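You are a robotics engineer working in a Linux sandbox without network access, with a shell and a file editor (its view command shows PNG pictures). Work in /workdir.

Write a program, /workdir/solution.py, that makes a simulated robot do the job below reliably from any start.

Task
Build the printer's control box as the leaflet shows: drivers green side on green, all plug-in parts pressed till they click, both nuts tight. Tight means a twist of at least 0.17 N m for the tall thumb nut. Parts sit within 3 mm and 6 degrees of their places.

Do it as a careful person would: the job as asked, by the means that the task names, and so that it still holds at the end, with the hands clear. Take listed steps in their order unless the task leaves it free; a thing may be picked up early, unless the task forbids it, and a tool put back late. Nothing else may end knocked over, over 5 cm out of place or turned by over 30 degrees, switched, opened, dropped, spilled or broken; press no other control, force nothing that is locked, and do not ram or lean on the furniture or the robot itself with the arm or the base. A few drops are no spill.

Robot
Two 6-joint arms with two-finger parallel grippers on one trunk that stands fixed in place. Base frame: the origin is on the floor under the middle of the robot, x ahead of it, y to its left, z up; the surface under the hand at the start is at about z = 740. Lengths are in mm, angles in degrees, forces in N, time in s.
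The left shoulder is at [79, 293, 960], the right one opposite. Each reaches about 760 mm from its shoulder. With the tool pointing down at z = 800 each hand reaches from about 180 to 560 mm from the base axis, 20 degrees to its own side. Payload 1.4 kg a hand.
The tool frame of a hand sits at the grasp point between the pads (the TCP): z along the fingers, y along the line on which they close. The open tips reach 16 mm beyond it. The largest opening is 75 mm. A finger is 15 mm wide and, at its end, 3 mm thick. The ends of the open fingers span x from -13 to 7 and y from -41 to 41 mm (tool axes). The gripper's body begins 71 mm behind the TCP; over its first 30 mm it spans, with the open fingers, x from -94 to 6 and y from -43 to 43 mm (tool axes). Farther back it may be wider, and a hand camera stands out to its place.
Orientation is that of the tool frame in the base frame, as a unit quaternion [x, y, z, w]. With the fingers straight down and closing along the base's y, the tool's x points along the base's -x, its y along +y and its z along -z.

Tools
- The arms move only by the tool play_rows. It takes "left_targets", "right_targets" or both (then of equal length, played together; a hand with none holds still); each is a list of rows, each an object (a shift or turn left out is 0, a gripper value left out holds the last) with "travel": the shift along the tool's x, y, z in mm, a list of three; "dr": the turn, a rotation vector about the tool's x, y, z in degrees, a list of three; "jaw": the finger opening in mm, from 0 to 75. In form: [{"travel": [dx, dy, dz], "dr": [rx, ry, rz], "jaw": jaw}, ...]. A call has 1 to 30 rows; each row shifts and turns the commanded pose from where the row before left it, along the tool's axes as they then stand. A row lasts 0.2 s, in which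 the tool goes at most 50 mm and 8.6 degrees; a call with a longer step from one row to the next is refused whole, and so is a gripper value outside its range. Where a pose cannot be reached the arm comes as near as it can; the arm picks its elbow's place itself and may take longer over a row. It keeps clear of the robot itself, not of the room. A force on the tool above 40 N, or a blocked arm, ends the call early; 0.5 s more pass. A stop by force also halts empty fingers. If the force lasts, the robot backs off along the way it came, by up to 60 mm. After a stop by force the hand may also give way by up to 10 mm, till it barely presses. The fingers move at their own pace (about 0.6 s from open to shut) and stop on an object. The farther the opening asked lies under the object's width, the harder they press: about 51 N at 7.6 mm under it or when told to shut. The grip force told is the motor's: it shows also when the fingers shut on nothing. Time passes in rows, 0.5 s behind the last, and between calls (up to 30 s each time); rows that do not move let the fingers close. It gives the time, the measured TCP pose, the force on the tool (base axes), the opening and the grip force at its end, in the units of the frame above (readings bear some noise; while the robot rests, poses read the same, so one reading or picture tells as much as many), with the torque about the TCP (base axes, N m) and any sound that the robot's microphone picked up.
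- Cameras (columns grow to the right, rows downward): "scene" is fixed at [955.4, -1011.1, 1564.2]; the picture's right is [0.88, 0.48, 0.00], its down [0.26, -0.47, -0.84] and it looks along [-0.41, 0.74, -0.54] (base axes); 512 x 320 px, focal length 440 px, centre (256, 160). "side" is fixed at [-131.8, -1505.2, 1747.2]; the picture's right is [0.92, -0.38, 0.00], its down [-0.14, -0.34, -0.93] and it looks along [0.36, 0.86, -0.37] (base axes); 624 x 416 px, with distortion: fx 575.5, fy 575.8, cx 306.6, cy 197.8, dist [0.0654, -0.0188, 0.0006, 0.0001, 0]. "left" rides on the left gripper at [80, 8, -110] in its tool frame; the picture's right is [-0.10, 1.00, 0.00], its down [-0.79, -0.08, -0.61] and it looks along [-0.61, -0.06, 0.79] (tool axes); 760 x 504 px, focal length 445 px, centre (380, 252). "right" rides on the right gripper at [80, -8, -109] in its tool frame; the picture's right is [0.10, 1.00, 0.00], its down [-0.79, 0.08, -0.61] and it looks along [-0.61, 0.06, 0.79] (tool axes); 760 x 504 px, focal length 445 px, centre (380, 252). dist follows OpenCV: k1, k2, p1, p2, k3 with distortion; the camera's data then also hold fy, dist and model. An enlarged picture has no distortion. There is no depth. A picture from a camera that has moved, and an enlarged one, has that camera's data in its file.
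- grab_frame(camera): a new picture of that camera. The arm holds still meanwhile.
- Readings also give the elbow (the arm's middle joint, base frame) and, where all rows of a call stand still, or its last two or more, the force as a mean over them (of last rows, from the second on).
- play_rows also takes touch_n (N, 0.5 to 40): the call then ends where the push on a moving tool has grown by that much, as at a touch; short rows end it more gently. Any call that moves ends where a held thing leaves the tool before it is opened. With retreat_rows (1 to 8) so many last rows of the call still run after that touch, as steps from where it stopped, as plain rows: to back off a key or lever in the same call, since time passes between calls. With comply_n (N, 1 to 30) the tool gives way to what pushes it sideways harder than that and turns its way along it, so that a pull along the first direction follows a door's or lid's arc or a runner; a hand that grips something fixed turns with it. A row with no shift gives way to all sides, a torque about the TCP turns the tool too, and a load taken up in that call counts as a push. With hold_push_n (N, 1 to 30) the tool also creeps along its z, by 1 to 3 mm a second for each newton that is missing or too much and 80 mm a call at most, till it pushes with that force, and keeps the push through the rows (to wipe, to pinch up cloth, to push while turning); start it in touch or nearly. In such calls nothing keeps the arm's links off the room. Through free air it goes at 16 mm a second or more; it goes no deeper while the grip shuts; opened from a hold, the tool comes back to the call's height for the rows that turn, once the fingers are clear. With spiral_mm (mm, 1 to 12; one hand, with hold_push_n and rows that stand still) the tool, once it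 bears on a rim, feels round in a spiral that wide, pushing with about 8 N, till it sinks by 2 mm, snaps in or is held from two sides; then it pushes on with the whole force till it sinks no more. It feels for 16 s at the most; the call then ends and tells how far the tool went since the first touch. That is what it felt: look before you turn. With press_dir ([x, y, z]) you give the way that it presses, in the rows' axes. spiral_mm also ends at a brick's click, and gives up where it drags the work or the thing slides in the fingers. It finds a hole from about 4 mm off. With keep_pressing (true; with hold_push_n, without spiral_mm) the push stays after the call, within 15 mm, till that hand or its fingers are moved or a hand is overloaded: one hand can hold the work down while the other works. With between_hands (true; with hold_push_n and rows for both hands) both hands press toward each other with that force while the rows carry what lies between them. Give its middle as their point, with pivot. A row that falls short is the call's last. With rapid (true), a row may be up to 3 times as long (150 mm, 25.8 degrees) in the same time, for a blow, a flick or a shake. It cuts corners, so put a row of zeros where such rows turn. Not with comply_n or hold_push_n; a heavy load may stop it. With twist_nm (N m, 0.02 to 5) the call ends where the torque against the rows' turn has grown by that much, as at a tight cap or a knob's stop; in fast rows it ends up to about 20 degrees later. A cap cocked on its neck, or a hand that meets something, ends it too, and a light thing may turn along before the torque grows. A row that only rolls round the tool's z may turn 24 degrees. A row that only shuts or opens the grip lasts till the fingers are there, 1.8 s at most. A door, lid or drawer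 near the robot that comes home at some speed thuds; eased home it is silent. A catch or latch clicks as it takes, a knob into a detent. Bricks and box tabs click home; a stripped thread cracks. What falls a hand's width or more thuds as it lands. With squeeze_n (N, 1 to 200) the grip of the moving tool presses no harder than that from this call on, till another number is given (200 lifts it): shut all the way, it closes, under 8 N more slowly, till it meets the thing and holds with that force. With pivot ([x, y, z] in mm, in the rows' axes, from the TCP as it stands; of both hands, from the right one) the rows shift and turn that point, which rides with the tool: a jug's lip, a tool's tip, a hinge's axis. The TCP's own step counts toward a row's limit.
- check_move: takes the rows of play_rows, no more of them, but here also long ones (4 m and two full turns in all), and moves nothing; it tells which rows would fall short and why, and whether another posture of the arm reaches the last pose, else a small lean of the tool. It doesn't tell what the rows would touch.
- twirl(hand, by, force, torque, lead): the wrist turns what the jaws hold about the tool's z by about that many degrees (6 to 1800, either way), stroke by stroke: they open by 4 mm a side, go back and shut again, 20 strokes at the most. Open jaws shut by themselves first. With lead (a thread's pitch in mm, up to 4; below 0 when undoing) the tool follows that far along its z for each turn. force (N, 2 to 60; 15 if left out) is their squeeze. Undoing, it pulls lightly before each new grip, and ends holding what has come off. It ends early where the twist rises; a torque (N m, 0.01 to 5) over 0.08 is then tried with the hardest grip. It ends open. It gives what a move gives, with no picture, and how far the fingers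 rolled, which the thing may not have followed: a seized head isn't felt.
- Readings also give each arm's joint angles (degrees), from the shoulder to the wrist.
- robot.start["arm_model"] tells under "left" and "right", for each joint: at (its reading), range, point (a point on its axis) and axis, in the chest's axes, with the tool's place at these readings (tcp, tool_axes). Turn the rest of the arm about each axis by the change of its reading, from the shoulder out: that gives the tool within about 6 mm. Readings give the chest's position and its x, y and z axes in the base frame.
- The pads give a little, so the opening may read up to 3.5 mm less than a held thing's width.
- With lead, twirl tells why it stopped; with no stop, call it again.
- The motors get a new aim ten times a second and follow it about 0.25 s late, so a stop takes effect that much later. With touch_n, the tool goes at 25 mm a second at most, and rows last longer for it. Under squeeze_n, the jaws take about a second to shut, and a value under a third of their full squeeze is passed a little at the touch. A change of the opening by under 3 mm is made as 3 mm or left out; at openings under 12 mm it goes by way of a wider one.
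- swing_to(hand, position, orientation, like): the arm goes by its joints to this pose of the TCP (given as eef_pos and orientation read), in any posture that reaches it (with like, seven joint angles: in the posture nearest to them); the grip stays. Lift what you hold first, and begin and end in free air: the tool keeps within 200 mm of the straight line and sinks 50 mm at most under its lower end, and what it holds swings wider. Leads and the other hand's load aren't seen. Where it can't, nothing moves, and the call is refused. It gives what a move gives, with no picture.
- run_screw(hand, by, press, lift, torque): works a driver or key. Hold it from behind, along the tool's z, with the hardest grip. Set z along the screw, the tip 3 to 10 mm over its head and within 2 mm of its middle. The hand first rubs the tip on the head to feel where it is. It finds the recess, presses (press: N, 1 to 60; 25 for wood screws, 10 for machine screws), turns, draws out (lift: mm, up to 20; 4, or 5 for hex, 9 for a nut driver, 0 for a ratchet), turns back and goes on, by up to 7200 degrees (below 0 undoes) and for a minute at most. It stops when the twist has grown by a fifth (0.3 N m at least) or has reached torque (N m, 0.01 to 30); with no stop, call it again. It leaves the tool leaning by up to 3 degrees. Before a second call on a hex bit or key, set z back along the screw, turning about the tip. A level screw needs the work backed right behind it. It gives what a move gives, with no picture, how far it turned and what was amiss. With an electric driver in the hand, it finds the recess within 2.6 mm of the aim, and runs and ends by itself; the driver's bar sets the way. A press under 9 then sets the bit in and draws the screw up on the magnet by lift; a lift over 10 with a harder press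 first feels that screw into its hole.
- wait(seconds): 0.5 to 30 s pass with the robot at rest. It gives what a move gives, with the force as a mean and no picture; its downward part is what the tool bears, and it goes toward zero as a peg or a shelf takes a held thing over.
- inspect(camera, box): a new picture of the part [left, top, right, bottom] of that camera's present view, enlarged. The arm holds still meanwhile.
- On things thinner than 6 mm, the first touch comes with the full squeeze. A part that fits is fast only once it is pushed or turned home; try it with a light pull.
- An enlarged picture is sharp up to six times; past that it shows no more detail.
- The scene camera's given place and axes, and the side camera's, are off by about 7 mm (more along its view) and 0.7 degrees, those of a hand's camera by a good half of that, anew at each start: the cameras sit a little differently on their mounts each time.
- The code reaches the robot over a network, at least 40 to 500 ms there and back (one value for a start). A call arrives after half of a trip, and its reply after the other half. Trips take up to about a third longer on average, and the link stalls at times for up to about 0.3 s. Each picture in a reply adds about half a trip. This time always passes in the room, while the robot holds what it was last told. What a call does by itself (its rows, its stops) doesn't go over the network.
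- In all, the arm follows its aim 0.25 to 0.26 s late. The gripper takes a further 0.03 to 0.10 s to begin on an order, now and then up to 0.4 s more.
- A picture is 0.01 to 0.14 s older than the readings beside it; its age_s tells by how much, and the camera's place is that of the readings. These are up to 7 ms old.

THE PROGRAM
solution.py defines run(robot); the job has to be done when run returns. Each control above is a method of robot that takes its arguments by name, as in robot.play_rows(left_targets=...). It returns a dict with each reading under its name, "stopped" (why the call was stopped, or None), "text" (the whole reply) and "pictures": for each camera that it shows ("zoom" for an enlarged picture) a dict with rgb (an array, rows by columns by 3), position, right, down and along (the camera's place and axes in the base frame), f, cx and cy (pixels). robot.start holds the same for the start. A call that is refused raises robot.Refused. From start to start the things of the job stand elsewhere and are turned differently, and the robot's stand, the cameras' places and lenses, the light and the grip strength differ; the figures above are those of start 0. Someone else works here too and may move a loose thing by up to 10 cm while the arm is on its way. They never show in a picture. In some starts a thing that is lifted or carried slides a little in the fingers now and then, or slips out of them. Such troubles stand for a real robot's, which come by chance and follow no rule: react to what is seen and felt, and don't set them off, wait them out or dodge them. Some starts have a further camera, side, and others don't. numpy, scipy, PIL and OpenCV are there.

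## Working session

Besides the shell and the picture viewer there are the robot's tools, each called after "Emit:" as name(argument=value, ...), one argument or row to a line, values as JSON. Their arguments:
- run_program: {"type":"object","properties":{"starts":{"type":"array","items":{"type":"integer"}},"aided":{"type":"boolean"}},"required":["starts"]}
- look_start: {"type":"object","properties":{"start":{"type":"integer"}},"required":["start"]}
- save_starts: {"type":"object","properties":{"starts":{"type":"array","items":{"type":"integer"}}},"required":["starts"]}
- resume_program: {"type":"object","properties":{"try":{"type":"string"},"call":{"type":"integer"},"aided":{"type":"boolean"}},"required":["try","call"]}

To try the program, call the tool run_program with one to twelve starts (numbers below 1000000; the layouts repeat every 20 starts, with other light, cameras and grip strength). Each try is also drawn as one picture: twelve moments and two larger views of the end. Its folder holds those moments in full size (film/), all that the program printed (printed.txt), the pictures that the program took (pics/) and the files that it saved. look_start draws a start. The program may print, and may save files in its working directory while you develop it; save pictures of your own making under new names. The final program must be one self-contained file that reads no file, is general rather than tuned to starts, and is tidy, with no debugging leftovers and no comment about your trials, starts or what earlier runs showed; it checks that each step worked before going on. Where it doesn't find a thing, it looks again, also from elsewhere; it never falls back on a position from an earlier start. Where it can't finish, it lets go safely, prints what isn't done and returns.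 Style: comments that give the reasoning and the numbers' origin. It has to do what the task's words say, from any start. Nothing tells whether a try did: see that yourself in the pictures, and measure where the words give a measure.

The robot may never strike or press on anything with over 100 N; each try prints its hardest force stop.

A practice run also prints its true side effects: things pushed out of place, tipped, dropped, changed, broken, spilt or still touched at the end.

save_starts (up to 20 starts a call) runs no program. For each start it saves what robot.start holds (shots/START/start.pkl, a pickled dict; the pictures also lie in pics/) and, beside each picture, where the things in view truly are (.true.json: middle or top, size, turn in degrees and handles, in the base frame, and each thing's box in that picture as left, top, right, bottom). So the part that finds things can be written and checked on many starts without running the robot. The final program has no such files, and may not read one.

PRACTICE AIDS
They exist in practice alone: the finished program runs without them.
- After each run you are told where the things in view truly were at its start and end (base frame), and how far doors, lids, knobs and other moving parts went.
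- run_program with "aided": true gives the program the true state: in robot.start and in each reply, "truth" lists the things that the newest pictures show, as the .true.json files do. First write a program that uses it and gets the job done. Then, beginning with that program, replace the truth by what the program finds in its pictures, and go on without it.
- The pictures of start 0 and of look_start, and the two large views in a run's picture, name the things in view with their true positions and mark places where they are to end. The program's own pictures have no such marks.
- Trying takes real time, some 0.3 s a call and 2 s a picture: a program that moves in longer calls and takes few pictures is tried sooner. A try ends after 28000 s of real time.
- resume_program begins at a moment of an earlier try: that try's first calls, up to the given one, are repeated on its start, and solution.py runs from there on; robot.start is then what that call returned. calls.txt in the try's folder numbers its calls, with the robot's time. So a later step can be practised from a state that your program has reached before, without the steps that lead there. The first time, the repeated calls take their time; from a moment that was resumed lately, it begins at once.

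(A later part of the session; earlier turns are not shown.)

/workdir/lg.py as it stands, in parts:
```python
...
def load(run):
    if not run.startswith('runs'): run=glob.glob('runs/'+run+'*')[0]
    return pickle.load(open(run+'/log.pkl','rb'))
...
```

```bash
cd /workdir && cat src/40_vision.py dev.py lg.py
```

```text
# ---------------------------------------------------------------------------
# Pictures and the fitting of shapes to them
# ---------------------------------------------------------------------------

# Hue, its tolerance and the least saturation of the parts' colours, as the hand cameras show them.
HUES = {BLUE: (218, 20, 0.50), PURPLE: (272, 26, 0.24), GREEN: (138, 30, 0.30), TEAL: (178, 18, 0.45),
        ORANGE: (22, 11, 0.55), RED: (1, 11, 0.55), GOLD: (44, 13, 0.38)}


def ramp(value, low, high):
    return np.clip((value - low) / (high - low), 0, 1)


def colour_scores(rgb):
    """How well (0 to 1) each pixel fits each of the colours; the last axis counts the colours."""
    flat = np.float32(rgb).reshape(-1, 1, 3)
    hue, _, value = cv2.cvtColor(flat / 255, cv2.COLOR_RGB2HSV).reshape(-1, 3).T
    value = value * 255
    # The constant keeps the grain of dark pixels from passing for colour.
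    strength = (value - flat.reshape(-1, 3).min(1)) / (value + 8)
    scores = np.ones((len(hue), 10), np.float32)
    for colour, (middle, width, least) in HUES.items():
        off = np.abs((hue - middle + 180) % 360 - 180)
        scores[:, colour] = ramp(off, 1.3 * width, 0.7 * width) * ramp(strength, 0.65 * least, 1.1 * least)
    scores[:, GREY] = ramp(strength, 0.42, 0.22)
    scores[:, BLACK] = np.maximum(scores[:, GREY], ramp(value, 40, 20)) * ramp(value, 150, 70)
    return scores.reshape(*np.shape(rgb)[:-1], 10)


class View:
    """A picture with its lens; all points are in the camera's frame (right, down, along)."""

    def __init__(self, picture, white=(1, 1, 1)):
        self.f, self.centre = picture['f'], np.array([picture['cx'], picture['cy']])
        self.levels = [cv2.GaussianBlur(np.float32(picture['rgb']) / np.float32(white), (0, 0), 0.7)]
        for _ in range(4):
            self.levels.append(cv2.pyrDown(self.levels[-1]))
        self.size = np.array(picture['rgb'].shape[1::-1])

    def pixel(self, points):
        points = np.asarray(points)
        return points[..., :2] / np.maximum(points[..., 2:], 1) * self.f + self.centre

    def ray(self, pixels):
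        flat = (np.asarray(pixels, float) - self.centre) / self.f
        return np.concatenate([flat, np.ones_like(flat[..., :1])], -1)

    def holds(self, pixels, margin=3):
        return ((pixels > margin) & (pixels < self.size - margin)).all(-1)

    def colours(self, pixels, spacing=1.0):
        """Colours on a grid of pixels, smoothed to suit the grid's spacing."""
        level = int(np.clip(np.log2(max(spacing, 1)) + 0.3, 0, 4))
        grid = np.float32((pixels - 0.5) / 2 ** level)
        return cv2.remap(self.levels[level], grid, None, cv2.INTER_LINEAR, borderMode=cv2.BORDER_REPLICATE)


def hidden(points, blockers):
    """Which points (camera frame) lie behind one of the blockers, a list of (shape, pose)."""
    behind = np.zeros(len(points), bool)
    for shape, T in blockers:
        back = inv(T)
        behind |= shape.cast(back[:3, 3], points @ back[:3, :3].T)[0] < 1
    return behind


class Outline:
    """The edges of a shape that one view should show, and the search for them in it."""

    REACH = 10

    def __init__(self, shape, T, view, blockers, most=900):
        ids, one, other, brighter = shape.edges(inv(T)[:3, 3], max(1 / view.f, 1 / 1200))
        points = carry(T, shape.points[ids])
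        keep = np.flatnonzero(view.holds(view.pixel(points)) & (points[:, 2] > 20))
        keep = keep[::len(keep) // most + 1]
        keep = keep[~hidden(points[keep], blockers)]
        self.view, self.one, self.other, self.brighter = view, one[keep], other[keep], brighter[keep]
        ids = ids[keep]
        self.points, self.tangents, self.weights = shape.points[ids], shape.tangents[ids], shape.weights[ids]

    def search(self, T, spread):
        """Each point's offset to its best edge (pixels), that edge's worth, and d(offset)/d(point)."""
        view, k = self.view, self.REACH
        points = carry(T, self.points)
        across = np.cross(points, self.tangents @ T[:3, :3].T)
        across /= norm(across[:, :2], axis=1, keepdims=True) + 1e-9
        spacing = max(1.0, spread / 3.5)
        steps = np.arange(-k - 2, k + 3) * spacing
        rgb = view.colours(view.pixel(points)[:, None] + across[:, None, :2] * steps[:, None], spacing)
        # Square roots even out the contrast of lit and shaded places.
        root = np.sqrt(rgb + 4)
        change = root[:, 3:-1] - root[:, 1:-3]
        contrast = norm(change, axis=2)
        scores, rows = colour_scores(rgb), np.arange(len(points))
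        worth = contrast / (contrast + 0.8) * np.where(change.sum(2) * self.brighter[:, None] < 0, 0.15, 1)
        for own, across_it, part in ((self.one, self.other, slice(0, -4)), (self.other, self.one, slice(4, None))):
            fits = scores[rows, part, own]
            # The background may be anything but the bright colour that borders on it.
            stands_out = (own == UNKNOWN) & (across_it < BLACK)
            fits[stands_out] = 1 - scores[rows, part, across_it][stands_out]
            worth *= 0.15 + 0.85 * fits
        crest = np.zeros(contrast.shape, bool)
        crest[:, 1:-1] = (contrast[:, 1:-1] >= contrast[:, :-2]) & (contrast[:, 1:-1] > contrast[:, 2:])
        worth *= crest
        best = (worth * np.exp(-0.5 * (steps[2:-2] / spread) ** 2)).argmax(1).clip(1, 2 * k - 1)
        a, b, c = (contrast[rows, best + i] for i in (-1, 0, 1))
        offset = (best - k + np.clip((c - a) / (4 * b - 2 * a - 2 * c + 1e-6), -0.5, 0.5)) * spacing
        return offset, worth[rows, best] * self.weights, across * view.f / points[:, 2:]


class Fit:
    """A fitted pose; quality is the mean worth of the shape's edges there, count their number."""

    def __init__(self, T, quality, count):
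        self.T, self.quality, self.count = T, quality, count


def fit(shape, T, views, spread, blockers=(), doubt=(10, 10), rounds=3):
    """Slide a shape's edges onto the pictures' edges, starting from pose T in the camera's frame.

    spread is how far (mm) the edges are looked for at first; it halves down to a pixel or two.
    doubt (mm, degrees; one number each, or three each in the shape's axes) ties the pose to T
    where the pictures say little.
    """
    start = T
    stiffness = 1 / np.r_[np.ones(3) * doubt[0], np.radians(np.ones(3) * doubt[1])] ** 2
    finest = 1.5 * norm(carry(T, shape.middle)) / max(view.f for view in views)
    stages = np.geomspace(max(spread, finest), finest, 2 + int(np.log2(max(spread / finest, 1))))
    seen_at = None
    for reach in stages:
        if seen_at is None or max(gap(T, seen_at)) > 2:
            outlines = [o for o in (Outline(shape, T, view, blockers) for view in views) if len(o.points)]
            seen_at = T
        if not outlines:
            return Fit(start, 0, 0)
        for _ in range(rounds):
            rows, offsets, weights, scales = [], [], [], []
            for outline in outlines:
                distance = max(np.median(carry(T, outline.points)[:, 2]), 20)
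                pixels = max(reach * outline.view.f / distance, 1.5)
                offset, worth, slope = outline.search(T, pixels)
                slope = slope @ T[:3, :3]
                rows.append(np.c_[slope, np.cross(outline.points - shape.middle, slope)])
                offsets.append(offset)
                weights.append(worth)
                scales.append(np.full(len(offset), pixels))
            J, offset, worth, scale = (np.concatenate(a) for a in (rows, offsets, weights, scales))
            away = np.r_[carry(inv(T) @ start, shape.middle) - shape.middle, np.radians(turn_of(inv(T) @ start))]
            step = np.zeros(6)
            for _ in range(3):
                # Neighbouring points err alike, so about five of them count as one.
                w = 0.2 * worth / scale ** 2 / (1 + (2 * (offset - J @ step) / scale) ** 2)
                step = np.linalg.solve((J.T * w) @ J + np.diag(stiffness), (J.T * w) @ offset + stiffness * away)
            T = T @ shift(shape.middle + step[:3]) @ spin(np.degrees(step[3:])) @ shift(-shape.middle)
    total = sum(outline.weights.sum() for outline in outlines)
    return Fit(T, (worth * np.exp(-0.5 * (offset / scale) ** 2)).sum() / total, total)


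def agreement(shape, T, view, blockers=(), cells=56):
    """Share of the shape's coloured area that has its colour in the picture, less colour that spills over."""
    pixels = view.pixel(carry(T, shape.corners))
    low, high = np.maximum(pixels.min(0) - 8, 1), np.minimum(pixels.max(0) + 8, view.size - 1)
    if (high - low).min() < 4:
        return 0.0
    grid = np.stack(np.meshgrid(*np.linspace(low, high, cells).T), -1)
    scores = colour_scores(view.colours(grid, (high - low).min() / cells / 2)).reshape(-1, 10)
    rays = view.ray(grid).reshape(-1, 3)
    depth, face = shape.cast(inv(T)[:3, 3], rays @ T[:3, :3])
    colour = shape.colours[face]
    free = ~hidden(rays * np.minimum(depth, carry(T, shape.middle)[2])[:, None], blockers)
    inside, outside = free & (face >= 0), free & (face < 0)
    main = np.bincount(colour[inside], minlength=10)[:BLACK].argmax()
    right = scores[inside, colour[inside]].sum() - 0.5 * scores[outside, main].sum()
    return max(right, 0) / max(inside.sum(), 1)


def sphere(n):
    """n directions spread evenly (a Fibonacci spiral)."""
    i = np.arange(n)
    z = 1 - (2 * i + 1) / n
    a = i * np.pi * (3 - np.sqrt(5))
    return np.c_[np.sqrt(1 - z * z) * np.cos(a), np.sqrt(1 - z * z) * np.sin(a), z]


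class Templates:
    """Coarse colour maps of a shape from 240 sides (13 degrees apart), to find it in any attitude."""

    CELLS, SLIDE = 28, 7
    SIDES = [align(d, Z) for d in sphere(240)]

    def __init__(self, shape, rolls=24):
        self.shape, self.rolls, self.maps = shape, np.arange(rolls) * 360 / rolls, {}
        self.cell = 2 * shape.radius / self.CELLS
        self.colours = sorted(set(shape.colours) - {GREY, UNKNOWN})
        # Dark says less than a bright colour does, since shadows are dark too.
        self.worth = np.float32([0.3 if colour == BLACK else 1 for colour in self.colours])

    def side(self, i):
        if i not in self.maps:
            far, R = 12 * self.shape.radius, self.SIDES[i]
            ticks = (np.arange(2 * self.CELLS) + 0.5 - self.CELLS) * self.cell / 2
            rays = np.stack(np.broadcast_arrays(ticks, ticks[:, None], far), -1).reshape(-1, 3)
            colour = self.shape.colours[self.shape.cast(self.shape.middle - far * R[2], rays @ R)[1]]
            fine = (colour == np.array(self.colours)[:, None]) * self.worth[:, None]
            self.maps[i] = np.float32(fine.reshape(-1, self.CELLS, 2, self.CELLS, 2).mean((2, 4)).ravel())
        return self.maps[i]

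    def guesses(self, view, place, allowed=None, count=8):
        """The most likely poses near place (camera frame), as (score, pose), best first.

        allowed tells from a stack of rotations which of them can be.
        """
        ticks = (np.arange(self.CELLS + 2 * self.SLIDE) + 0.5 - self.CELLS / 2 - self.SLIDE) * self.cell
        flat = np.stack(np.broadcast_arrays(ticks, ticks[:, None], 0), -1)
        found = []
        for roll in self.rolls:
            axes = align(Z, place) @ turn(Z * roll)
            turns = axes @ np.array(self.SIDES)
            sides = np.flatnonzero(allowed(turns)) if allowed else np.arange(len(turns))
            if not len(sides):
                continue
            pixels = view.pixel(place + flat @ axes.T)
            scores = colour_scores(view.colours(pixels, self.cell * view.f / norm(place)))[..., self.colours]
            scores = (scores - 0.4) * view.holds(pixels, 0)[..., None]
            windows = np.lib.stride_tricks.sliding_window_view(scores, (self.CELLS,) * 2, (0, 1))
            match = windows.reshape((2 * self.SLIDE + 1) ** 2, -1) @ np.array([self.side(i) for i in sides]).T
            for k in np.argsort(-match.max(0))[:12]:
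                row, column = divmod(match[:, k].argmax(), 2 * self.SLIDE + 1)
                middle = place + axes @ [column - self.SLIDE, row - self.SLIDE, 0] * self.cell
                found.append((match[:, k].max(), pose(turns[sides[k]], middle) @ shift(-self.shape.middle)))
        best = []
        for score, T in sorted(found, key=lambda item: -item[0]):
            if len(best) < count and all(gap(T, other)[1] > 24 for _, other in best):
                best.append((score, T))
        return best
import pickle, glob, time, sys, os
for _f in sorted(glob.glob('/workdir/src/[1-5]*.py')): exec(compile(open(_f).read(),_f,'exec'))
from lg import load, sheet
np.set_printoptions(precision=2,suppress=True,linewidth=170)
def camT(p): 
    u,s,vt=np.linalg.svd(np.c_[p['right'],p['down'],p['along']]);return pose(u@vt,p['position'])
def draw(p,items,im=None,col=(255,0,255),k=1):
    im=p['rgb'].copy() if im is None else im
    if k!=1 and im.shape[0]==p['rgb'].shape[0]: im=cv2.resize(im,None,fx=k,fy=k,interpolation=cv2.INTER_CUBIC)
    v=View(p)
    for shape,T in items:
        o=Outline(shape,T,v,(),most=5000)
        for u in v.pixel(carry(T,o.points)): cv2.circle(im,(int((u[0]*k-.5)*16),int((u[1]*k-.5)*16)),14,col,-1,cv2.LINE_AA,4)
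    return im
def pnp(p,obj,pix):
    K=np.array([[p['f'],0,p['cx']],[0,p['f'],p['cy']],[0,0,1]])
    ok,r,t=cv2.solvePnP(np.float64(obj),np.float64(pix),K,None,flags=cv2.SOLVEPNP_SQPNP)
    r,t=cv2.solvePnPRefineLM(np.float64(obj),np.float64(pix),K,None,r,t)
    return pose(cv2.Rodrigues(r)[0],t.ravel())
def rectify(p,T,z,xr,yr,s):
    xs=np.arange(xr[0],xr[1],1/s)+.5/s;ys=np.arange(yr[1],yr[0],-1/s)-.5/s
    G=np.stack([*np.meshgrid(xs,ys),np.full((len(ys),len(xs)),z)],-1)
    v=View(p);uv=v.pixel(carry(T,G))
    return cv2.remap(p['rgb'],np.float32(uv-.5),None,cv2.INTER_CUBIC)
def grid(im,xr,yr,s,step=10):
    im=im.copy()
    for x in range(int(np.ceil(xr[0]/step)*step),int(xr[1])+1,step):
        u=int((x-xr[0])*s);cv2.line(im,(u,0),(u,8),(255,255,0));cv2.putText(im,str(x),(u+2,18),0,.35,(255,255,0))
        for y in range(int(np.ceil(yr[0]/step)*step),int(yr[1])+1,step): cv2.circle(im,(u,int((yr[1]-y)*s)),1,(255,255,0),-1)
    for y in range(int(np.ceil(yr[0]/step)*step),int(yr[1])+1,step): cv2.putText(im,str(y),(2,int((yr[1]-y)*s)+4),0,.35,(255,255,0))
    return im
def save(im,f='v/a.png'): cv2.imwrite(f,im[...,::-1])
import pickle, numpy as np, cv2, glob, sys
def load(run):
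    if not run.startswith('runs'): run=glob.glob('runs/'+run+'*')[0]
    return pickle.load(open(run+'/log.pkl','rb'))
def sheet(ims,out='v/a.png',cols=3,w=630,labels=None):
    h=int(w*504/760);rows=(len(ims)+cols-1)//cols
    W=np.zeros((h*rows,w*cols,3),np.uint8)
    for i,im in enumerate(ims):
        s=min(w/im.shape[1],h/im.shape[0])
        im=cv2.resize(im,(int(im.shape[1]*s),int(im.shape[0]*s)),interpolation=cv2.INTER_AREA if s<1 else cv2.INTER_CUBIC)
        if labels is not None: cv2.putText(im,str(labels[i]),(4,14),0,0.5,(255,255,0),1,cv2.LINE_AA)
        W[(i//cols)*h:(i//cols)*h+im.shape[0],(i%cols)*w:(i%cols)*w+im.shape[1]]=im
    cv2.imwrite(out,W[...,::-1])
if __name__=='__main__':
    L=load(sys.argv[1]);cols=int(sys.argv[2]);w=int(sys.argv[3])
    idx=[]
    for a in sys.argv[4:]:
        if a.isdigit(): idx.append(int(a))
        else: idx+=[i for i,p in enumerate(L) if p['tag'].startswith(a.rstrip('+')) and (p['f']>500 or a.endswith('+'))]
    sheet([L[i]['rgb'] for i in idx],cols=cols,w=w,labels=[f"{i} {L[i]['tag']}" for i in idx])
```

```bash
cd /workdir && cat models_dev.py ex/base.py ex/t3.py
```

```text
from dev import *
def driver(hw=2.75,hl=20.3,hh=2.46,row=6.35,pw=15.45,pl=20.3,pt=1.62,pin=0.73,pinl=6.05,pitch=2.54,sw=12.95,sl=13.87,s0=4.1,s1=6.1,s2=16.9,fin=1.0,bump=0.56):
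    S=[box(PURPLE,pw,pl,(hh,hh+pt)),box(BLUE,sw,sl,(s0,s1))]
    S+=[box(BLUE,around(k*(sw-fin)/4,fin),sl,(s1,s2)) for k in range(-2,3)]
    for s,c in((-1,GREEN),(1,BLACK)):
        S+=[box(c,around(s*row,hw),hl,(0,hh)),box(c,around(s*row,hw),hl,(hh+pt,hh+pt+bump))]
        S+=[box(GOLD,around(s*row,pin),around((k-3.5)*pitch,pin),(-pinl,0)) for k in range(8)]
    return S
def terminal(w=21.8,t=11.1,h=14.05,pw=20.35,p0=-3.55,p1=3.55,pl=7.55,sq=3.44,sv=5.2,sz=5.53,pitch=5.08,sd=3.4,sy=0,bv=.65,ch=1.0,cw=.53):
    S=[box(ORANGE,w,t,(0,h),bv),(ORANGE,np.vstack([box(0,pw,(p0,p1),(ch-pl,0))[1],box(0,pw-2*cw,(p0+cw,p1-cw),(-pl,0))[1][::2]]))]
    for k in range(4):
        S+=[box(BLACK,around((k-1.5)*pitch,sq),(-t/2-.1,-t/2+.1),around(sz,sv)),rod(GREY,(k-1.5)*pitch,sy,(sd,h-.1),(sd,h+.1),sides=12)]
    return S
def fuse(w=19,t=5,h=12.4,bw=5.3,bt=.7,bl=6.55,bx=4.68,bv=.4):
    return [box(RED,w,t,(0,h),bv)]+[box(GREY,around(s*bx,bw),bt,(-bl,0)) for s in(-1,1)]
def nut(d=13.9,l=31,D=22.6,h=42,b=6.9):
    return [rod(GOLD,0,0,(d,0),(d,l),sides=24),rod(GREY,0,0,(D,l),(D,h),sides=24),rod(BLACK,0,0,(b,h-.1),(b,h+.1))]
def card(w=128,l=80,t=1.6,px=28,row=6.35,sy=23,sw=4.4,sl=22.3,sh=8.5,mw=3,ml=21,hw=20,hl=20,hy=-10,hh=16.4,fin=1,
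         tx=-38,ty=-21,tw=25,tl=11,th=9,tmw=23,tml=9,fx=38,fy=-18,fw=22,fl=7.5,fh=9,fmw=17,fml=3,cd=6,ch=6,hx=59,hyy=35,hd=4.4):
    S=[box(GREEN,w,l,(-t,0))]
    for k in range(4):
        x=(k-1.5)*px
        for s,c in((-1,GREEN),(1,BLACK)):
            S+=[box(c,around(x+s*row,sw),around(sy,sl),(0,sh)),box(c,around(x+s*row,mw),around(sy,ml),(sh-.1,sh+.06))]
        S+=[rod(GREY,x,sy,(cd,ch-.3),(cd,ch))]
    S+=[box(BLACK,around(k*(hw-fin)/6,fin),around(hy,hl),(0,hh)) for k in range(-3,4)]
    S+=[box(ORANGE,around(tx,tw),around(ty,tl),(0,th)),box(ORANGE,around(tx,tmw),around(ty,tml),(th-.1,th+.06))]
    S+=[box(BLACK,around(fx,fw),around(fy,fl),(0,fh)),box(BLACK,around(fx,fmw),around(fy,fml),(fh-.1,fh+.06))]
    S+=[rod(GREY,a*hx,b*hyy,(hd,-.1),(hd,.06),sides=12) for a in(-1,1) for b in(-1,1)]
    return S
def case(w=144,l=96,h=12,wall=3.5,fl=4,ex=98,ew=24,eh=12,sx=86,sd=6,st=29,tip=4,bw=60,by=-57,b0=0,bh=9,hx=59,hy=35,pd=7.2,ph=9,nd=3.0,nt=16,bv=.4):
    S=[box(BLACK,w,l,(0,fl)),box(GOLD,bw,(by,-l/2+1),(b0,bh),bv)]
    for s in(-1,1):
        S+=[box(BLACK,w,(s*l/2,s*(l/2-wall)),(0,h)),box(BLACK,(s*w/2,s*(w/2-wall)),l,(0,h)),box(BLACK,(s*(w/2-1),s*ex),ew,(0,eh)),rod(GREY,s*sx,0,(sd,eh),(sd,st-1),(tip,st))]
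        for b in(-1,1): S+=[rod(BLACK,s*hx,b*hy,(pd,fl),(pd,ph)),rod(GOLD,s*hx,b*hy,(nd,ph),(nd,nt-1.5),(1.2,nt),sides=12)]
    return S
def hood(w=144,l=96,h=33.4,fw=39.3,fh=45,sx=86,ed=22.2,e0=0,e1=6,hd=10,hub=11.7,v0=30,vp=7,vw=2,vl=66):
    S=[box(TEAL,w,l,(0,h)),box(BLACK,fw,fw,(h,fh)),rod(GREY,0,0,(hub,fh-.1),(hub,fh+.1))]
    for s in(-1,1):
        S+=[rod(TEAL,s*sx,0,(ed,e0),(ed,e1),sides=24),rod(TEAL,s*sx,0,(hd,e1-.1),(hd,e1+.06))]
        S+=[box(BLACK,around(s*(v0+k*vp),vw),vl,(h-.1,h+.06)) for k in range(5)]
    return S
import inspect as _i
from scipy.optimize import least_squares
def defaults(fn): return {k:float(v.default) for k,v in _i.signature(fn).parameters.items()}
def refine(fn,P,groups,fixed,step,spread=1.0,iters=3,prior=1.0):
    """groups: list of [pictures sharing a camera pose, T]"""
    names=[k for k in P if k not in fixed];P=dict(P)
    for it in range(iters):
        sol=fn(**P);sh=Shape(sol,step,fn.__name__ in('case',));C=sh.corners;own=np.concatenate([[i]*len(c) for i,(_,c) in enumerate(sol)])
        dC=[(np.vstack([c for _,c in fn(**{**P,k:P[k]+.01})])-C)/.01 for k in names]
        dP=np.zeros((len(sh.points),3,len(names)))
        for i,(x,t) in enumerate(zip(sh.points,sh.tangents)):
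            ids=np.flatnonzero(own==sh.owner[sh.faces[i,0]]);d=C[ids]-x;s=d@t;on=norm(d-s[:,None]*t,axis=1)<1e-4
            a,b=ids[on][s[on].argmin()],ids[on][s[on].argmax()];f=-s[on].min()/(s[on].max()-s[on].min())
            dP[i]=np.array([(1-f)*D[a]+f*D[b] for D in dC]).T
        key={tuple(p):i for i,p in enumerate(sh.points)}
        n=len(names);H=np.zeros((n+6*len(groups),)*2);g=np.zeros(len(H));H[:n,:n]+=np.eye(n)/prior**2;q=[];data=[]
        for gi,G in enumerate(groups):
            vs=[View(p) for p in G[0]];F=fit(sh,G[1],vs,spread);G[1]=T=F.T;q.append(F.quality)
            for v in vs:
                o=Outline(sh,T,v,(),2000)
                if not len(o.points):continue
                px=max(2,spread*.6*v.f/norm(T[:3,3]));off,w,sl=o.search(T,px);sl=sl@T[:3,:3];ids=[key[tuple(p)] for p in o.points]
                J=np.zeros((len(off),len(H)));J[:,:n]=np.einsum('nj,njk->nk',sl,dP[ids]);J[:,n+6*gi:n+6*gi+6]=np.c_[sl,np.cross(o.points,sl)]
                data.append((J,off,w,px))
            H[n+6*gi:n+6*gi+6,n+6*gi:n+6*gi+6]+=np.eye(6)*1e-3
        x=np.zeros(len(H))
        for k in range(8):
            HH=H.copy();g=np.zeros(len(H))
            for J,off,w,px in data:
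                s=max(1,px/2**(k/2));ww=.2*w/(1+((off-J@x)/s)**2);HH+=(J.T*ww)@J;g+=(J.T*ww)@off
            x=np.linalg.solve(HH,g)
        for k,d in zip(names,x): P[k]+=d
        for gi,G in enumerate(groups):
            s=x[n+6*gi:n+6*gi+6];G[1]=G[1]@shift(s[:3])@spin(np.degrees(s[3:]))
    sd=np.sqrt(np.diag(inv(HH)))
    print('quality',np.round(q,2));print(', '.join(f'{k}={P[k]:.2f}'+('?' if s>.15 else '') for k,s in zip(names,sd)))
    return P
def find(sh,tp,ps,place,allowed=None,spread=2,count=8):
    vs=[View(p) for p in ps];G=tp.guesses(vs[0],place,allowed,count)
    Fs=[fit(sh,T,vs,spread,doubt=(15,15)) for s,T in G]
    for F in Fs: F.agree=agreement(sh,F.T,vs[0])
    return sorted(Fs,key=lambda F:-(F.quality+2*F.agree))
import numpy as np, pickle, time
import cv2
from scipy.spatial.transform import Rotation as Rot
np.set_printoptions(precision=2,suppress=True,linewidth=160)
def rot(axis,deg):
    a=np.array({'x':[1,0,0],'y':[0,1,0],'z':[0,0,1]}[axis] if isinstance(axis,str) else axis,float)
    return cv2.Rodrigues(a/np.linalg.norm(a)*np.radians(deg))[0]
def rvec(R): return Rot.from_matrix(R).as_rotvec(degrees=True)
def rmat(v): return cv2.Rodrigues(np.radians(np.array(v,float)))[0]
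def pose(R=np.eye(3),p=(0,0,0)):
    T=np.eye(4);T[:3,:3]=R;T[:3,3]=p;return T
inv=np.linalg.inv
DOWN=np.diag([-1.,1,-1])
SIDE={'left':1,'right':-1}
LO=np.array([-148,-88,2,-88,2,-118.]);HI=np.array([173,118,175,88,178,118.])
def fk(h,q):
    s=SIDE[h]
    R=rot('z',-s*q[0]);p=np.array([60,300*s,960.])+R@[20,0,0]
    R=R@rot('y',q[1]);p=p+R@[0,0,264]
    R=R@rot('y',q[2]-90);p=p+R@[245,0,60]
    R=R@rot('y',q[3]);p=p+R@[74,0,0]
    R=R@rot('z',s*(q[4]-90))@rot('x',-s*q[5])@rot('y',90)
    return pose(R,p+R@[44,0,166.3])
def ik(h,T):
    s=SIDE[h];R=T[:3,:3]
    W=T[:3,3]-R@[44,0,166.3]-[60,300*s,960]
    az=np.degrees(np.arctan2(W[1],W[0]));R0=rot('z',az)
    z=R0.T@R[:,2]
    yaw=np.degrees(np.arcsin(np.clip(z[1],-1,1)));pit=np.degrees(np.arctan2(-z[2],z[0]))
    if pit<-90: pit+=360
    r=np.hypot(W[0],W[1])-20-74*np.cos(np.radians(pit));hh=W[2]+74*np.sin(np.radians(pit))
    d=np.hypot(r,hh);L2=np.hypot(245,60)
    if d>264+L2 or d<30: return None
    a=np.degrees(np.arccos((264**2+d*d-L2**2)/(2*264*d)));b=np.degrees(np.arccos((264**2+L2**2-d*d)/(2*264*L2)))
    q1=90-np.degrees(np.arctan2(hh,r))-a;q2=180-b+np.degrees(np.arctan2(60,245))
    q3=pit-q1-(q2-90)
    M=(R0@rot('y',pit)@rot('z',yaw)).T@R@rot('y',-90)
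    return np.array([-s*az,q1,q2,q3,90+s*yaw,-s*np.degrees(np.arctan2(M[2,1],M[1,1]))])
def margin(h,T):
    q=ik(h,T)
    return -99 if q is None else min((q-LO).min(),(HI-q).min())
def down(p,yaw=0,pitch=0): return pose(rot('z',yaw)@rot('y',-pitch)@DOWN,p)
class Bot:
    def __init__(s,robot):
        s.robot=robot;s.r=dict(robot.start);s.log=[]
    def T(s,h): return pose(Rot.from_quat(s.r[h+'_orientation']).as_matrix(),s.r[h+'_eef_pos'])
    def q(s,h): return np.delete(s.r[h+'_joint angles'],2)
    def call(s,name,**k):
        r=getattr(s.robot,name)(**k);s.r.update(r);s.last=r;return r
    def rows(s,T0,T,jaw=None,v=40,w=8,still=0):
        rv=rvec(T0[:3,:3].T@T[:3,:3]);d=T[:3,3]-T0[:3,3]
        n=int(max(1,np.ceil(np.linalg.norm(d)/v),np.ceil(np.linalg.norm(rv)/w)))
        rows=[{'travel':list((T0[:3,:3]@rmat(rv*i/n)).T@d/n),'dr':list(rv/n)} for i in range(n)]+[{} for _ in range(still)]
        if jaw is not None: rows[0]['jaw']=jaw
        return rows
    def go(s,h,T,jaw=None,v=40,w=8,still=0,quiet=False,**k):
        rows=s.rows(s.T(h),T,jaw,v,w,still)
        for i in range(0,len(rows),30):
            r=s.call('play_rows',**{h+'_targets':rows[i:i+30]},**k)
        E=s.T(h)
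        if not quiet: print(h,'err',E[:3,3]-T[:3,3],rvec(E[:3,:3]@T[:3,:3].T),r['stopped'],r['time_s'],'F',r[h+'_contact_force'],'w',r[h+'_grip_width'],'m %.0f'%margin(h,T),s.extra(r))
        return r
    def extra(s,r):
        return [l for l in r['text'].split('\n') if not l.startswith(('time_s','left_','right_','chest','left joints','right joints'))] or ''
    def jaw(s,h,w,n=4,**k):
        r=s.call('play_rows',**{h+'_targets':[{'jaw':w}]+[{}]*(n-1)},**k)
        print(h,'jaw',w,r[h+'_grip_width'],r[h+'_grasp_force'],r[h+'_contact_force'],r['stopped'],s.extra(r))
    def shot(s,cam,box=None,tag=''):
        r=s.robot.grab_frame(camera=cam) if box is None else s.robot.inspect(camera=cam,box=[float(b) for b in box])
        p=dict(r['pictures'][cam if box is None else 'zoom']);p.update(cam=cam,tag=tag,truth=r.get('truth'),read={k:v for k,v in s.r.items() if k not in('pictures','text','truth','arm_model')})
        s.log.append(p);return p
    def project(s,p,X):
        d=np.array(X)-p['position'];return np.array([d@p['right'],d@p['down']])/(d@p['along'])*p['f']+[p['cx'],p['cy']]
    def zoom(s,cam,uv,k,tag=''):
        w,h=760/k,504/k
        x=np.clip(uv[0]-w/2,0,760-w);y=np.clip(uv[1]-h/2,0,504-h)
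        return s.shot(cam,[x,y,x+w,y+h],tag)
    def save(s): pickle.dump(s.log,open('log.pkl','wb'))
    def truth(s,name): return [t for t in s.r['truth'] if t['name']==name]
def cam_in_tool(B,h):
    p=B.robot.start['pictures'][h];s=B.robot.start
    T=pose(Rot.from_quat(s[h+'_orientation']).as_matrix(),s[h+'_eef_pos'])
    return inv(T)@pose(np.c_[p['right'],p['down'],p['along']],p['position'])
def look_pose(B,h,X,dist,az,el,v=130):
    C=cam_in_tool(B,h)
    ray=C[:3,:3]@[0,(v-252)/445.3,1];ray/=np.linalg.norm(ray)
    a0=np.degrees(np.arctan2(-ray[0],ray[2]))
    R=down([0,0,0],az,el-a0)[:3,:3]
    return pose(R,np.array(X)-R@(C[:3,3]+dist*ray))
def blob(p,uv,rad=70):
    hsv=cv2.cvtColor(cv2.GaussianBlur(p['rgb'],(5,5),0),cv2.COLOR_RGB2HSV)
    m=((hsv[...,1]>110)&(hsv[...,2]>50)).astype(np.uint8);m=cv2.morphologyEx(m,cv2.MORPH_CLOSE,np.ones((7,7)))
    n,l,st,c=cv2.connectedComponentsWithStats(m)
    b=[(np.linalg.norm(c[i]-uv),i) for i in range(1,n) if st[i,4]>150]
    if b and min(b)[0]<rad:
        i=min(b)[1];return st[i,:2]+st[i,2:4]/2
    return uv
def run(robot):
    B=Bot(robot)
    # own fingers at several openings
    for h in ('left','right'):
        for w in (75,40,20,0):
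            B.jaw(h,w,5);B.shot(h,tag='own%s%d'%(h,w));B.zoom(h,[380,235],2.5,'own%s%d'%(h,w))
    B.jaw('left',75);B.jaw('right',30)
    TL=down([330,150,1000],-60,45);B.go('left',TL)
    p=B.shot('left',tag='x');C=pose(np.c_[p['right'],p['down'],p['along']],p['position'])
    X=(C@[0,-75,300,1])[:3];print(X)
    for yaw,pit in((30,0),(120,0),(-60,0),(75,0),(120,80),(30,60)):
        T=down(X,yaw,pit)
        if margin('right',T)<1: print('skip',yaw,pit,ik('right',T));continue
        B.go('right',T)
        p=B.shot('left',tag='g%d_%d'%(yaw,pit));uv=B.project(p,X)
        B.zoom('left',uv,4,'g%d_%d'%(yaw,pit))
        s=robot.start['pictures']['scene'];uv=B.project(s,(T@[0,0,-90,1])[:3]);B.shot('scene',[uv[0]-64,uv[1]-40,uv[0]+64,uv[1]+40],'s')
    B.go('right',down([300,-300,950]))
    c=B.truth('controller case')[0];print(c)
    R=rot('z',c['yaw']);P=np.array(c['centre'])+R@[0,50,0]
    for yaw in (c['yaw'],c['yaw']-180,c['yaw']+180):
        T=down([P[0],P[1],800],yaw)
        if margin('left',T)>3:break
    B.go('left',T,jaw=30);B.shot('left',tag='case');T[2,3]=750;B.go('left',T,touch_n=6);B.shot('left',tag='case')
    T=B.T('left');T[2,3]+=2;B.go('left',T);B.jaw('left',0,6);B.shot('left',tag='case')
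    T[0,3]-=60;B.go('left',T,v=10,still=3);print(B.truth('controller case'))
    T[2,3]+=40;B.go('left',T,v=10,still=3);print(B.truth('controller case'));B.shot('left',tag='case');print(B.log[-1]['truth'][0])
    T[2,3]-=40;B.go('left',T,v=5,still=3);B.jaw('left',30);T[2,3]+=100;B.go('left',T)
    B.save()
```

View /workdir/start0/pics/000_scene.png

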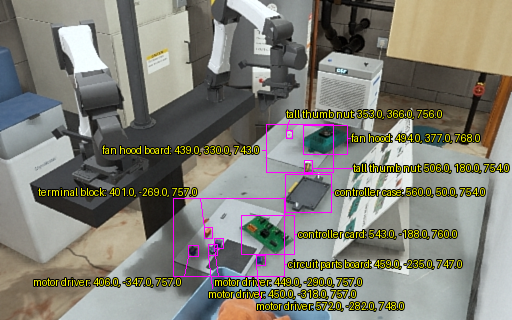

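```bash
cd /workdir && head -60 all.txt && ls shots/0 shots/0/pics && cat shots/0/pics/*left.true.json | head -c 3000
```

```text
--- 0 [352.5, 174.5, 957.5] [258.3, -466.5, 981.9] 445.3 445.3
   controller cas 560 50 754 yaw -90 tilt 0 z 740 769 
   controller car 543 -188 760 yaw -13 tilt 9 z 740 780 
   fan hood       494 377 768 yaw -105 tilt 0 z 746 791 
   motor driver   449 -290 757 yaw -75 tilt 180 z 746 769 
   motor driver   406 -347 757 yaw -7 tilt 180 z 746 769 
   motor driver   450 -318 757 yaw 61 tilt 180 z 746 769 
   motor driver   572 -282 748 yaw -150 tilt 96 z 739 757 
   flat fuse      362 -220 749 yaw -52 tilt 114 z 740 758 
   terminal block 401 -269 757 yaw -86 tilt 0 z 746 767 
   tall thumb nut 506 180 754 yaw -73 tilt 70 z 735 772 
   tall thumb nut 353 366 756 yaw 106 tilt 81 z 741 771 
   fan hood board 439 330 743 yaw -90 tilt 0 z 740 746 
   circuit parts  459 -235 747 yaw -86 tilt 0 z 740 755 
--- 1 [290.7, 165.7, 1012.6] [266.1, -461.0, 957.8] 445.3 445.3
   controller cas 533 95 754 yaw 83 tilt 0 z 740 769 
   controller car 558 -97 759 yaw -170 tilt 8 z 740 778 
   fan hood       476 491 768 yaw 131 tilt 0 z 746 791 
   motor driver   416 -279 754 yaw -150 tilt 96 z 745 763 
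   motor driver   432 -310 754 yaw 79 tilt 96 z 745 763 
   motor driver   500 -238 758 yaw -147 tilt 96 z 749 767 
   motor driver   416 -222 754 yaw -168 tilt 96 z 745 763 
   flat fuse      509 -336 745 yaw 12 tilt 107 z 740 750 
   terminal block 570 -310 745 yaw -15 tilt 90 z 740 751 
   tall thumb nut 469 335 756 yaw -82 tilt 81 z 741 771 
   tall thumb nut 435 254 756 yaw 26 tilt 81 z 741 771 
   fan hood board 438 378 743 yaw -92 tilt 0 z 740 746 
   circuit parts  460 -180 747 yaw -90 tilt 0 z 740 755 
    {'name': 'orange t-shirt', 'centre': [661.0, -472.0, 776.0], 'corners': [[561.0, -543.0, 748.0], [610.0, -573.0, 748.0], [778.0, -425.0, 752.0], [695.0, -373.0, 746.0]], 'top_z': 855.0, 'own_corners': [[665.0, -551.0, 745.0], [657.0, -479.0, 745.0], [759.0, -423.0, 745.0], [584.0, -527.0, 745.0]], 'lies_open': 0.21, 'neck': [683.0, -388.0, 749.0], 'box': [235, 311, 285, 320]}
   laundry bin    670 -475 782 yaw 0 tilt 0 z 740 825 
--- 2 [279.5, 185.2, 1015.7] [285.6, -425.2, 958.0] 445.3 445.3
   controller cas 454 158 754 yaw -168 tilt 0 z 740 769 
   controller car 464 -9 762 yaw 37 tilt 11 z 740 784 
   fan hood       429 502 768 yaw 84 tilt 4 z 739 797 
   motor driver   475 -168 758 yaw 50 tilt 96 z 749 767 
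   motor driver   396 -258 755 yaw 159 tilt 102 z 745 765 
   motor driver   385 -230 757 yaw -13 tilt 180 z 746 769 
   motor driver   408 -214 756 yaw -179 tilt 90 z 749 764 
   flat fuse      347 -121 749 yaw -12 tilt 90 z 746 751 
   terminal block 350 -163 757 yaw -87 tilt 0 z 746 767 
   tall thumb nut 271 316 753 yaw -165 tilt 93 z 740 766 
   tall thumb nut 370 321 756 yaw -39 tilt 81 z 738 773 
   fan hood board 362 412 743 yaw -87 tilt 0 z 740 746 
    {'name': 'orange t-shirt', 'centre': [611.0, -422.0, 776.0], 'corners': [[512.0, -492.0, 748.0], [560.0, -523.0, 748.0], [729.0, -374.0, 752.0], [646.0, -322.0, 746.0]], 'top_z': 855.0, 'own_corners': [[616.0, -501.0, 745.0], [607.0, -429.0, 745.0], [709.0, -372.0, 745.0], [534.0, -477.0, 745.0]], 'lies_open': 0.21, 'neck': [634.0, -338.0, 749.0], 'box': [210, 283, 302, 320]}
   circuit parts  408 -130 747 yaw -87 tilt 0 z 740 755 
   laundry bin    620 -425 782 yaw 0 tilt 0 z 740 825 
--- 3 [309.4, 125.0, 985.2] [294.4, -157.0, 1005.4] 445.3 445.3
   controller cas 504 47 754 yaw -177 tilt 0 z 740 769 
   controller car 466 -130 764 yaw -107 tilt 0 z 755 773 
   fan hood       411 410 768 yaw 61 tilt 0 z 746 791 
   motor driver   421 -258 757 yaw -55 tilt 180 z 746 769 
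   motor driver   366 -318 754 yaw -41 tilt 96 z 745 763 
   motor driver   392 -345 757 yaw 118 tilt 180 z 746 769 
   motor driver   349 -259 748 yaw -123 tilt 96 z 739 757 
   flat fuse      346 -223 743 yaw 80 tilt 90 z 740 745 
   terminal block 569 -249 745 yaw 94 tilt 90 z 740 751 
   tall thumb nut 344 191 753 yaw 162 tilt 93 z 740 766 
   tall thumb nut 431 224 756 yaw 116 tilt 81 z 738 773 
   circuit parts  460 -230 747 yaw -90 tilt 0 z 740 755 
   fan hood board 441 321 743 yaw -90 tilt 0 z 740 746 
shots/0:
pics
start.pkl

shots/0/pics:
000_left.json
000_left.png
000_left.true.json
000_right.json
000_right.png
000_right.true.json
000_scene.json
000_scene.png
000_scene.true.json
000_side.json
000_side.png
000_side.true.json
{"time_s": 0.0, "things": [{"name": "controller case", "centre": [560.0, 50.0, 754.0], "size": [196.0, 105.0, 29.0], "yaw": -90.0, "tilt": 0, "foot_top_z": [740.0, 769.0], "box": [174, 225, 377, 312]}, {"name": "controller card", "centre": [543.0, -188.0, 760.0], "size": [128.0, 80.0, 18.0], "yaw": -13.0, "tilt": 9, "foot_top_z": [740.0, 780.0], "box": [0, 217, 95, 304]}, {"name": "fan hood", "centre": [494.0, 377.0, 768.0], "size": [194.0, 96.0, 45.0], "yaw": -105.0, "tilt": 0, "foot_top_z": [746.0, 791.0], "box": [534, 143, 760, 292]}, {"name": "motor driver", "centre": [449.0, -290.0, 757.0], "size": [16.0, 20.0, 23.0], "yaw": -75.0, "tilt": 180, "foot_top_z": [746.0, 769.0]}, {"name": "motor driver", "centre": [406.0, -347.0, 757.0], "size": [16.0, 20.0, 23.0], "yaw": -7.0, "tilt": 180, "foot_top_z": [746.0, 769.0]}, {"name": "motor driver", "centre": [450.0, -318.0, 757.0], "size": [16.0, 20.0, 23.0], "yaw": 61.0, "tilt": 180, "foot_top_z": [746.0, 769.0]}, {"name": "motor driver", "centre": [572.0, -282.0, 748.0], "size": [16.0, 20.0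, 23.0], "yaw": -150.0, "tilt": 96, "foot_top_z": [739.0, 757.0]}, {"name": "flat fuse", "centre": [362.0, -220.0, 749.0], "size": [19.0, 5.0, 19.0], "yaw": -52.0, "tilt": 114, "foot_top_z": [740.0, 758.0]}, {"name": "terminal block", "centre": [401.0, -269.0, 757.0], "size": [22.0, 11.0, 22.0], "yaw": -86.0, "tilt": 0, "foot_top_z": [746.0, 767.0]}, {"name": "tall thumb nut", "centre": [506.0, 180.0, 754.0], "size": [24.0, 24.0, 42.0], "yaw": -73.0, "tilt": 70, "foot_top_z": [735.0, 772.0], "box": [385, 217, 437, 244]}, {"name": "tall thumb nut", "centre": [353.0, 366.0, 756.0], "size": [24.0, 24.0, 42.0], "yaw": 106.0, "tilt": 81, "foot_top_z": [741.0, 771.0], "box": [664, 14, 752, 68]}, {"name": "fan hood board", "centre": [439.0, 330.0, 743.0], "size": [300.0, 190.0, 6.0], "yaw": -90.0, "tilt": 0, "foot_top_z": [740.0, 746.0], "box": [409, 14, 760, 248]}, {"name": "circuit parts board", "centre": [459.0, -235.0, 747.0], "size": [300.0, 190.0, 15.0], "yaw": -86.0, "tilt": 0, "foot_top_z": [740.0, 755.0], "box": [0, 53, 144, 262]}]}
```

```bash
cd /workdir && python -c "
from lg import *
for r in ('005_start3','005_start19','006'):
    L=load(r);print(r,[(i,p['tag'],int(p['f'])) for i,p in enumerate(L)])
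" && python lg.py 005_start3 3 630 case
```

```text
005_start3 [(0, 'card', 445), (1, 'card', 1246), (2, 'card', 1246), (3, 'card', 1246), (4, 'card', 1246), (5, 'card', 445), (6, 'card', 1246), (7, 'card', 1246), (8, 'card', 1246), (9, 'card', 1246), (10, 'drv0', 445), (11, 'drv0', 2226), (12, 'drv0', 445), (13, 'drv0', 2226), (14, 'drv0', 445), (15, 'drv0', 2226), (16, 'drv0', 445), (17, 'drv0', 2226), (18, 'drv1', 445), (19, 'drv1', 2226), (20, 'drv1', 445), (21, 'drv1', 2226), (22, 'drv1', 445), (23, 'drv1', 2226), (24, 'drv1', 445), (25, 'drv1', 2226), (26, 'fuse', 445), (27, 'fuse', 2226), (28, 'fuse', 445), (29, 'fuse', 2226), (30, 'fuse', 445), (31, 'fuse', 2226), (32, 'term', 445), (33, 'term', 2226), (34, 'term', 445), (35, 'term', 2226), (36, 'term', 445), (37, 'term', 2226), (38, 'case', 445), (39, 'case', 1157), (40, 'case', 1157), (41, 'case', 1157), (42, 'case', 1157), (43, 'case', 445), (44, 'case', 1157), (45, 'case', 1157), (46, 'case', 1157), (47, 'case', 1157), (48, 'nut', 445), (49, 'nut', 1558), (50, 'nut', 445), (51, 'nut', 1558), (52, 'nut', 445), (53, 'nut', 1558), (54, 'nut', 445), (55, 'nut', 1558), (56, 'hood', 445), (57, 'hood', 1068), (58, 'hood', 1068), (59, 'hood', 1068), (60, 'hood', 1068), (61, 'hood', 445), (62, 'hood', 1068), (63, 'hood', 1068), (64, 'hood', 1068), (65, 'hood', 1068), (66, 'hood', 445), (67, 'hood', 1068), (68, 'hood', 1068), (69, 'hood', 1068), (70, 'hood', 1068)]
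005_start19 [(0, 'card', 445), (1, 'card', 1246), (2, 'card', 1246), (3, 'card', 1246), (4, 'card', 1246), (5, 'card', 445), (6, 'card', 1246), (7, 'card', 1246), (8, 'card', 1246), (9, 'card', 1246), (10, 'drv0', 445), (11, 'drv0', 2226), (12, 'drv0', 445), (13, 'drv0', 2226), (14, 'drv0', 445), (15, 'drv0', 2226), (16, 'drv1', 445), (17, 'drv1', 2226), (18, 'drv1', 445), (19, 'drv1', 2226), (20, 'drv1', 445), (21, 'drv1', 2226), (22, 'drv1', 445), (23, 'drv1', 2226), (24, 'fuse', 445), (25, 'fuse', 2226), (26, 'fuse', 445), (27, 'fuse', 2226), (28, 'fuse', 445), (29, 'fuse', 2226), (30, 'term', 445), (31, 'term', 2226), (32, 'term', 445), (33, 'term', 2226), (34, 'term', 445), (35, 'term', 2226), (36, 'term', 445), (37, 'term', 2226), (38, 'case', 445), (39, 'case', 1157), (40, 'case', 1157), (41, 'case', 1157), (42, 'case', 1157), (43, 'case', 445), (44, 'case', 1157), (45, 'case', 1157), (46, 'case', 1157), (47, 'case', 1157), (48, 'case', 445), (49, 'case', 1157), (50, 'case', 1157), (51, 'case', 1157), (52, 'case', 1157), (53, 'nut', 445), (54, 'nut', 1558), (55, 'nut', 445), (56, 'nut', 1558), (57, 'nut', 445), (58, 'nut', 1558), (59, 'hood', 445), (60, 'hood', 1068), (61, 'hood', 1068), (62, 'hood', 1068), (63, 'hood', 1068), (64, 'hood', 445), (65, 'hood', 1068), (66, 'hood', 1068), (67, 'hood', 1068), (68, 'hood', 1068), (69, 'hood', 445), (70, 'hood', 1068), (71, 'hood', 1068), (72, 'hood', 1068), (73, 'hood', 1068)]
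006 [(0, 'ownleft75', 445), (1, 'ownleft75', 1113), (2, 'ownleft40', 445), (3, 'ownleft40', 1113), (4, 'ownleft20', 445), (5, 'ownleft20', 1113), (6, 'ownleft0', 445), (7, 'ownleft0', 1113), (8, 'ownright75', 445), (9, 'ownright75', 1113), (10, 'ownright40', 445), (11, 'ownright40', 1113), (12, 'ownright20', 445), (13, 'ownright20', 1113), (14, 'ownright0', 445), (15, 'ownright0', 1113), (16, 'x', 445), (17, 'g120_0', 445), (18, 'g120_0', 1781), (19, 's', 976), (20, 'g-60_0', 445), (21, 'g-60_0', 1781), (22, 's', 976), (23, 'g30_60', 445), (24, 'g30_60', 1781), (25, 's', 976), (26, 'case', 445), (27, 'case', 445), (28, 'case', 445), (29, 'case', 445)]
```

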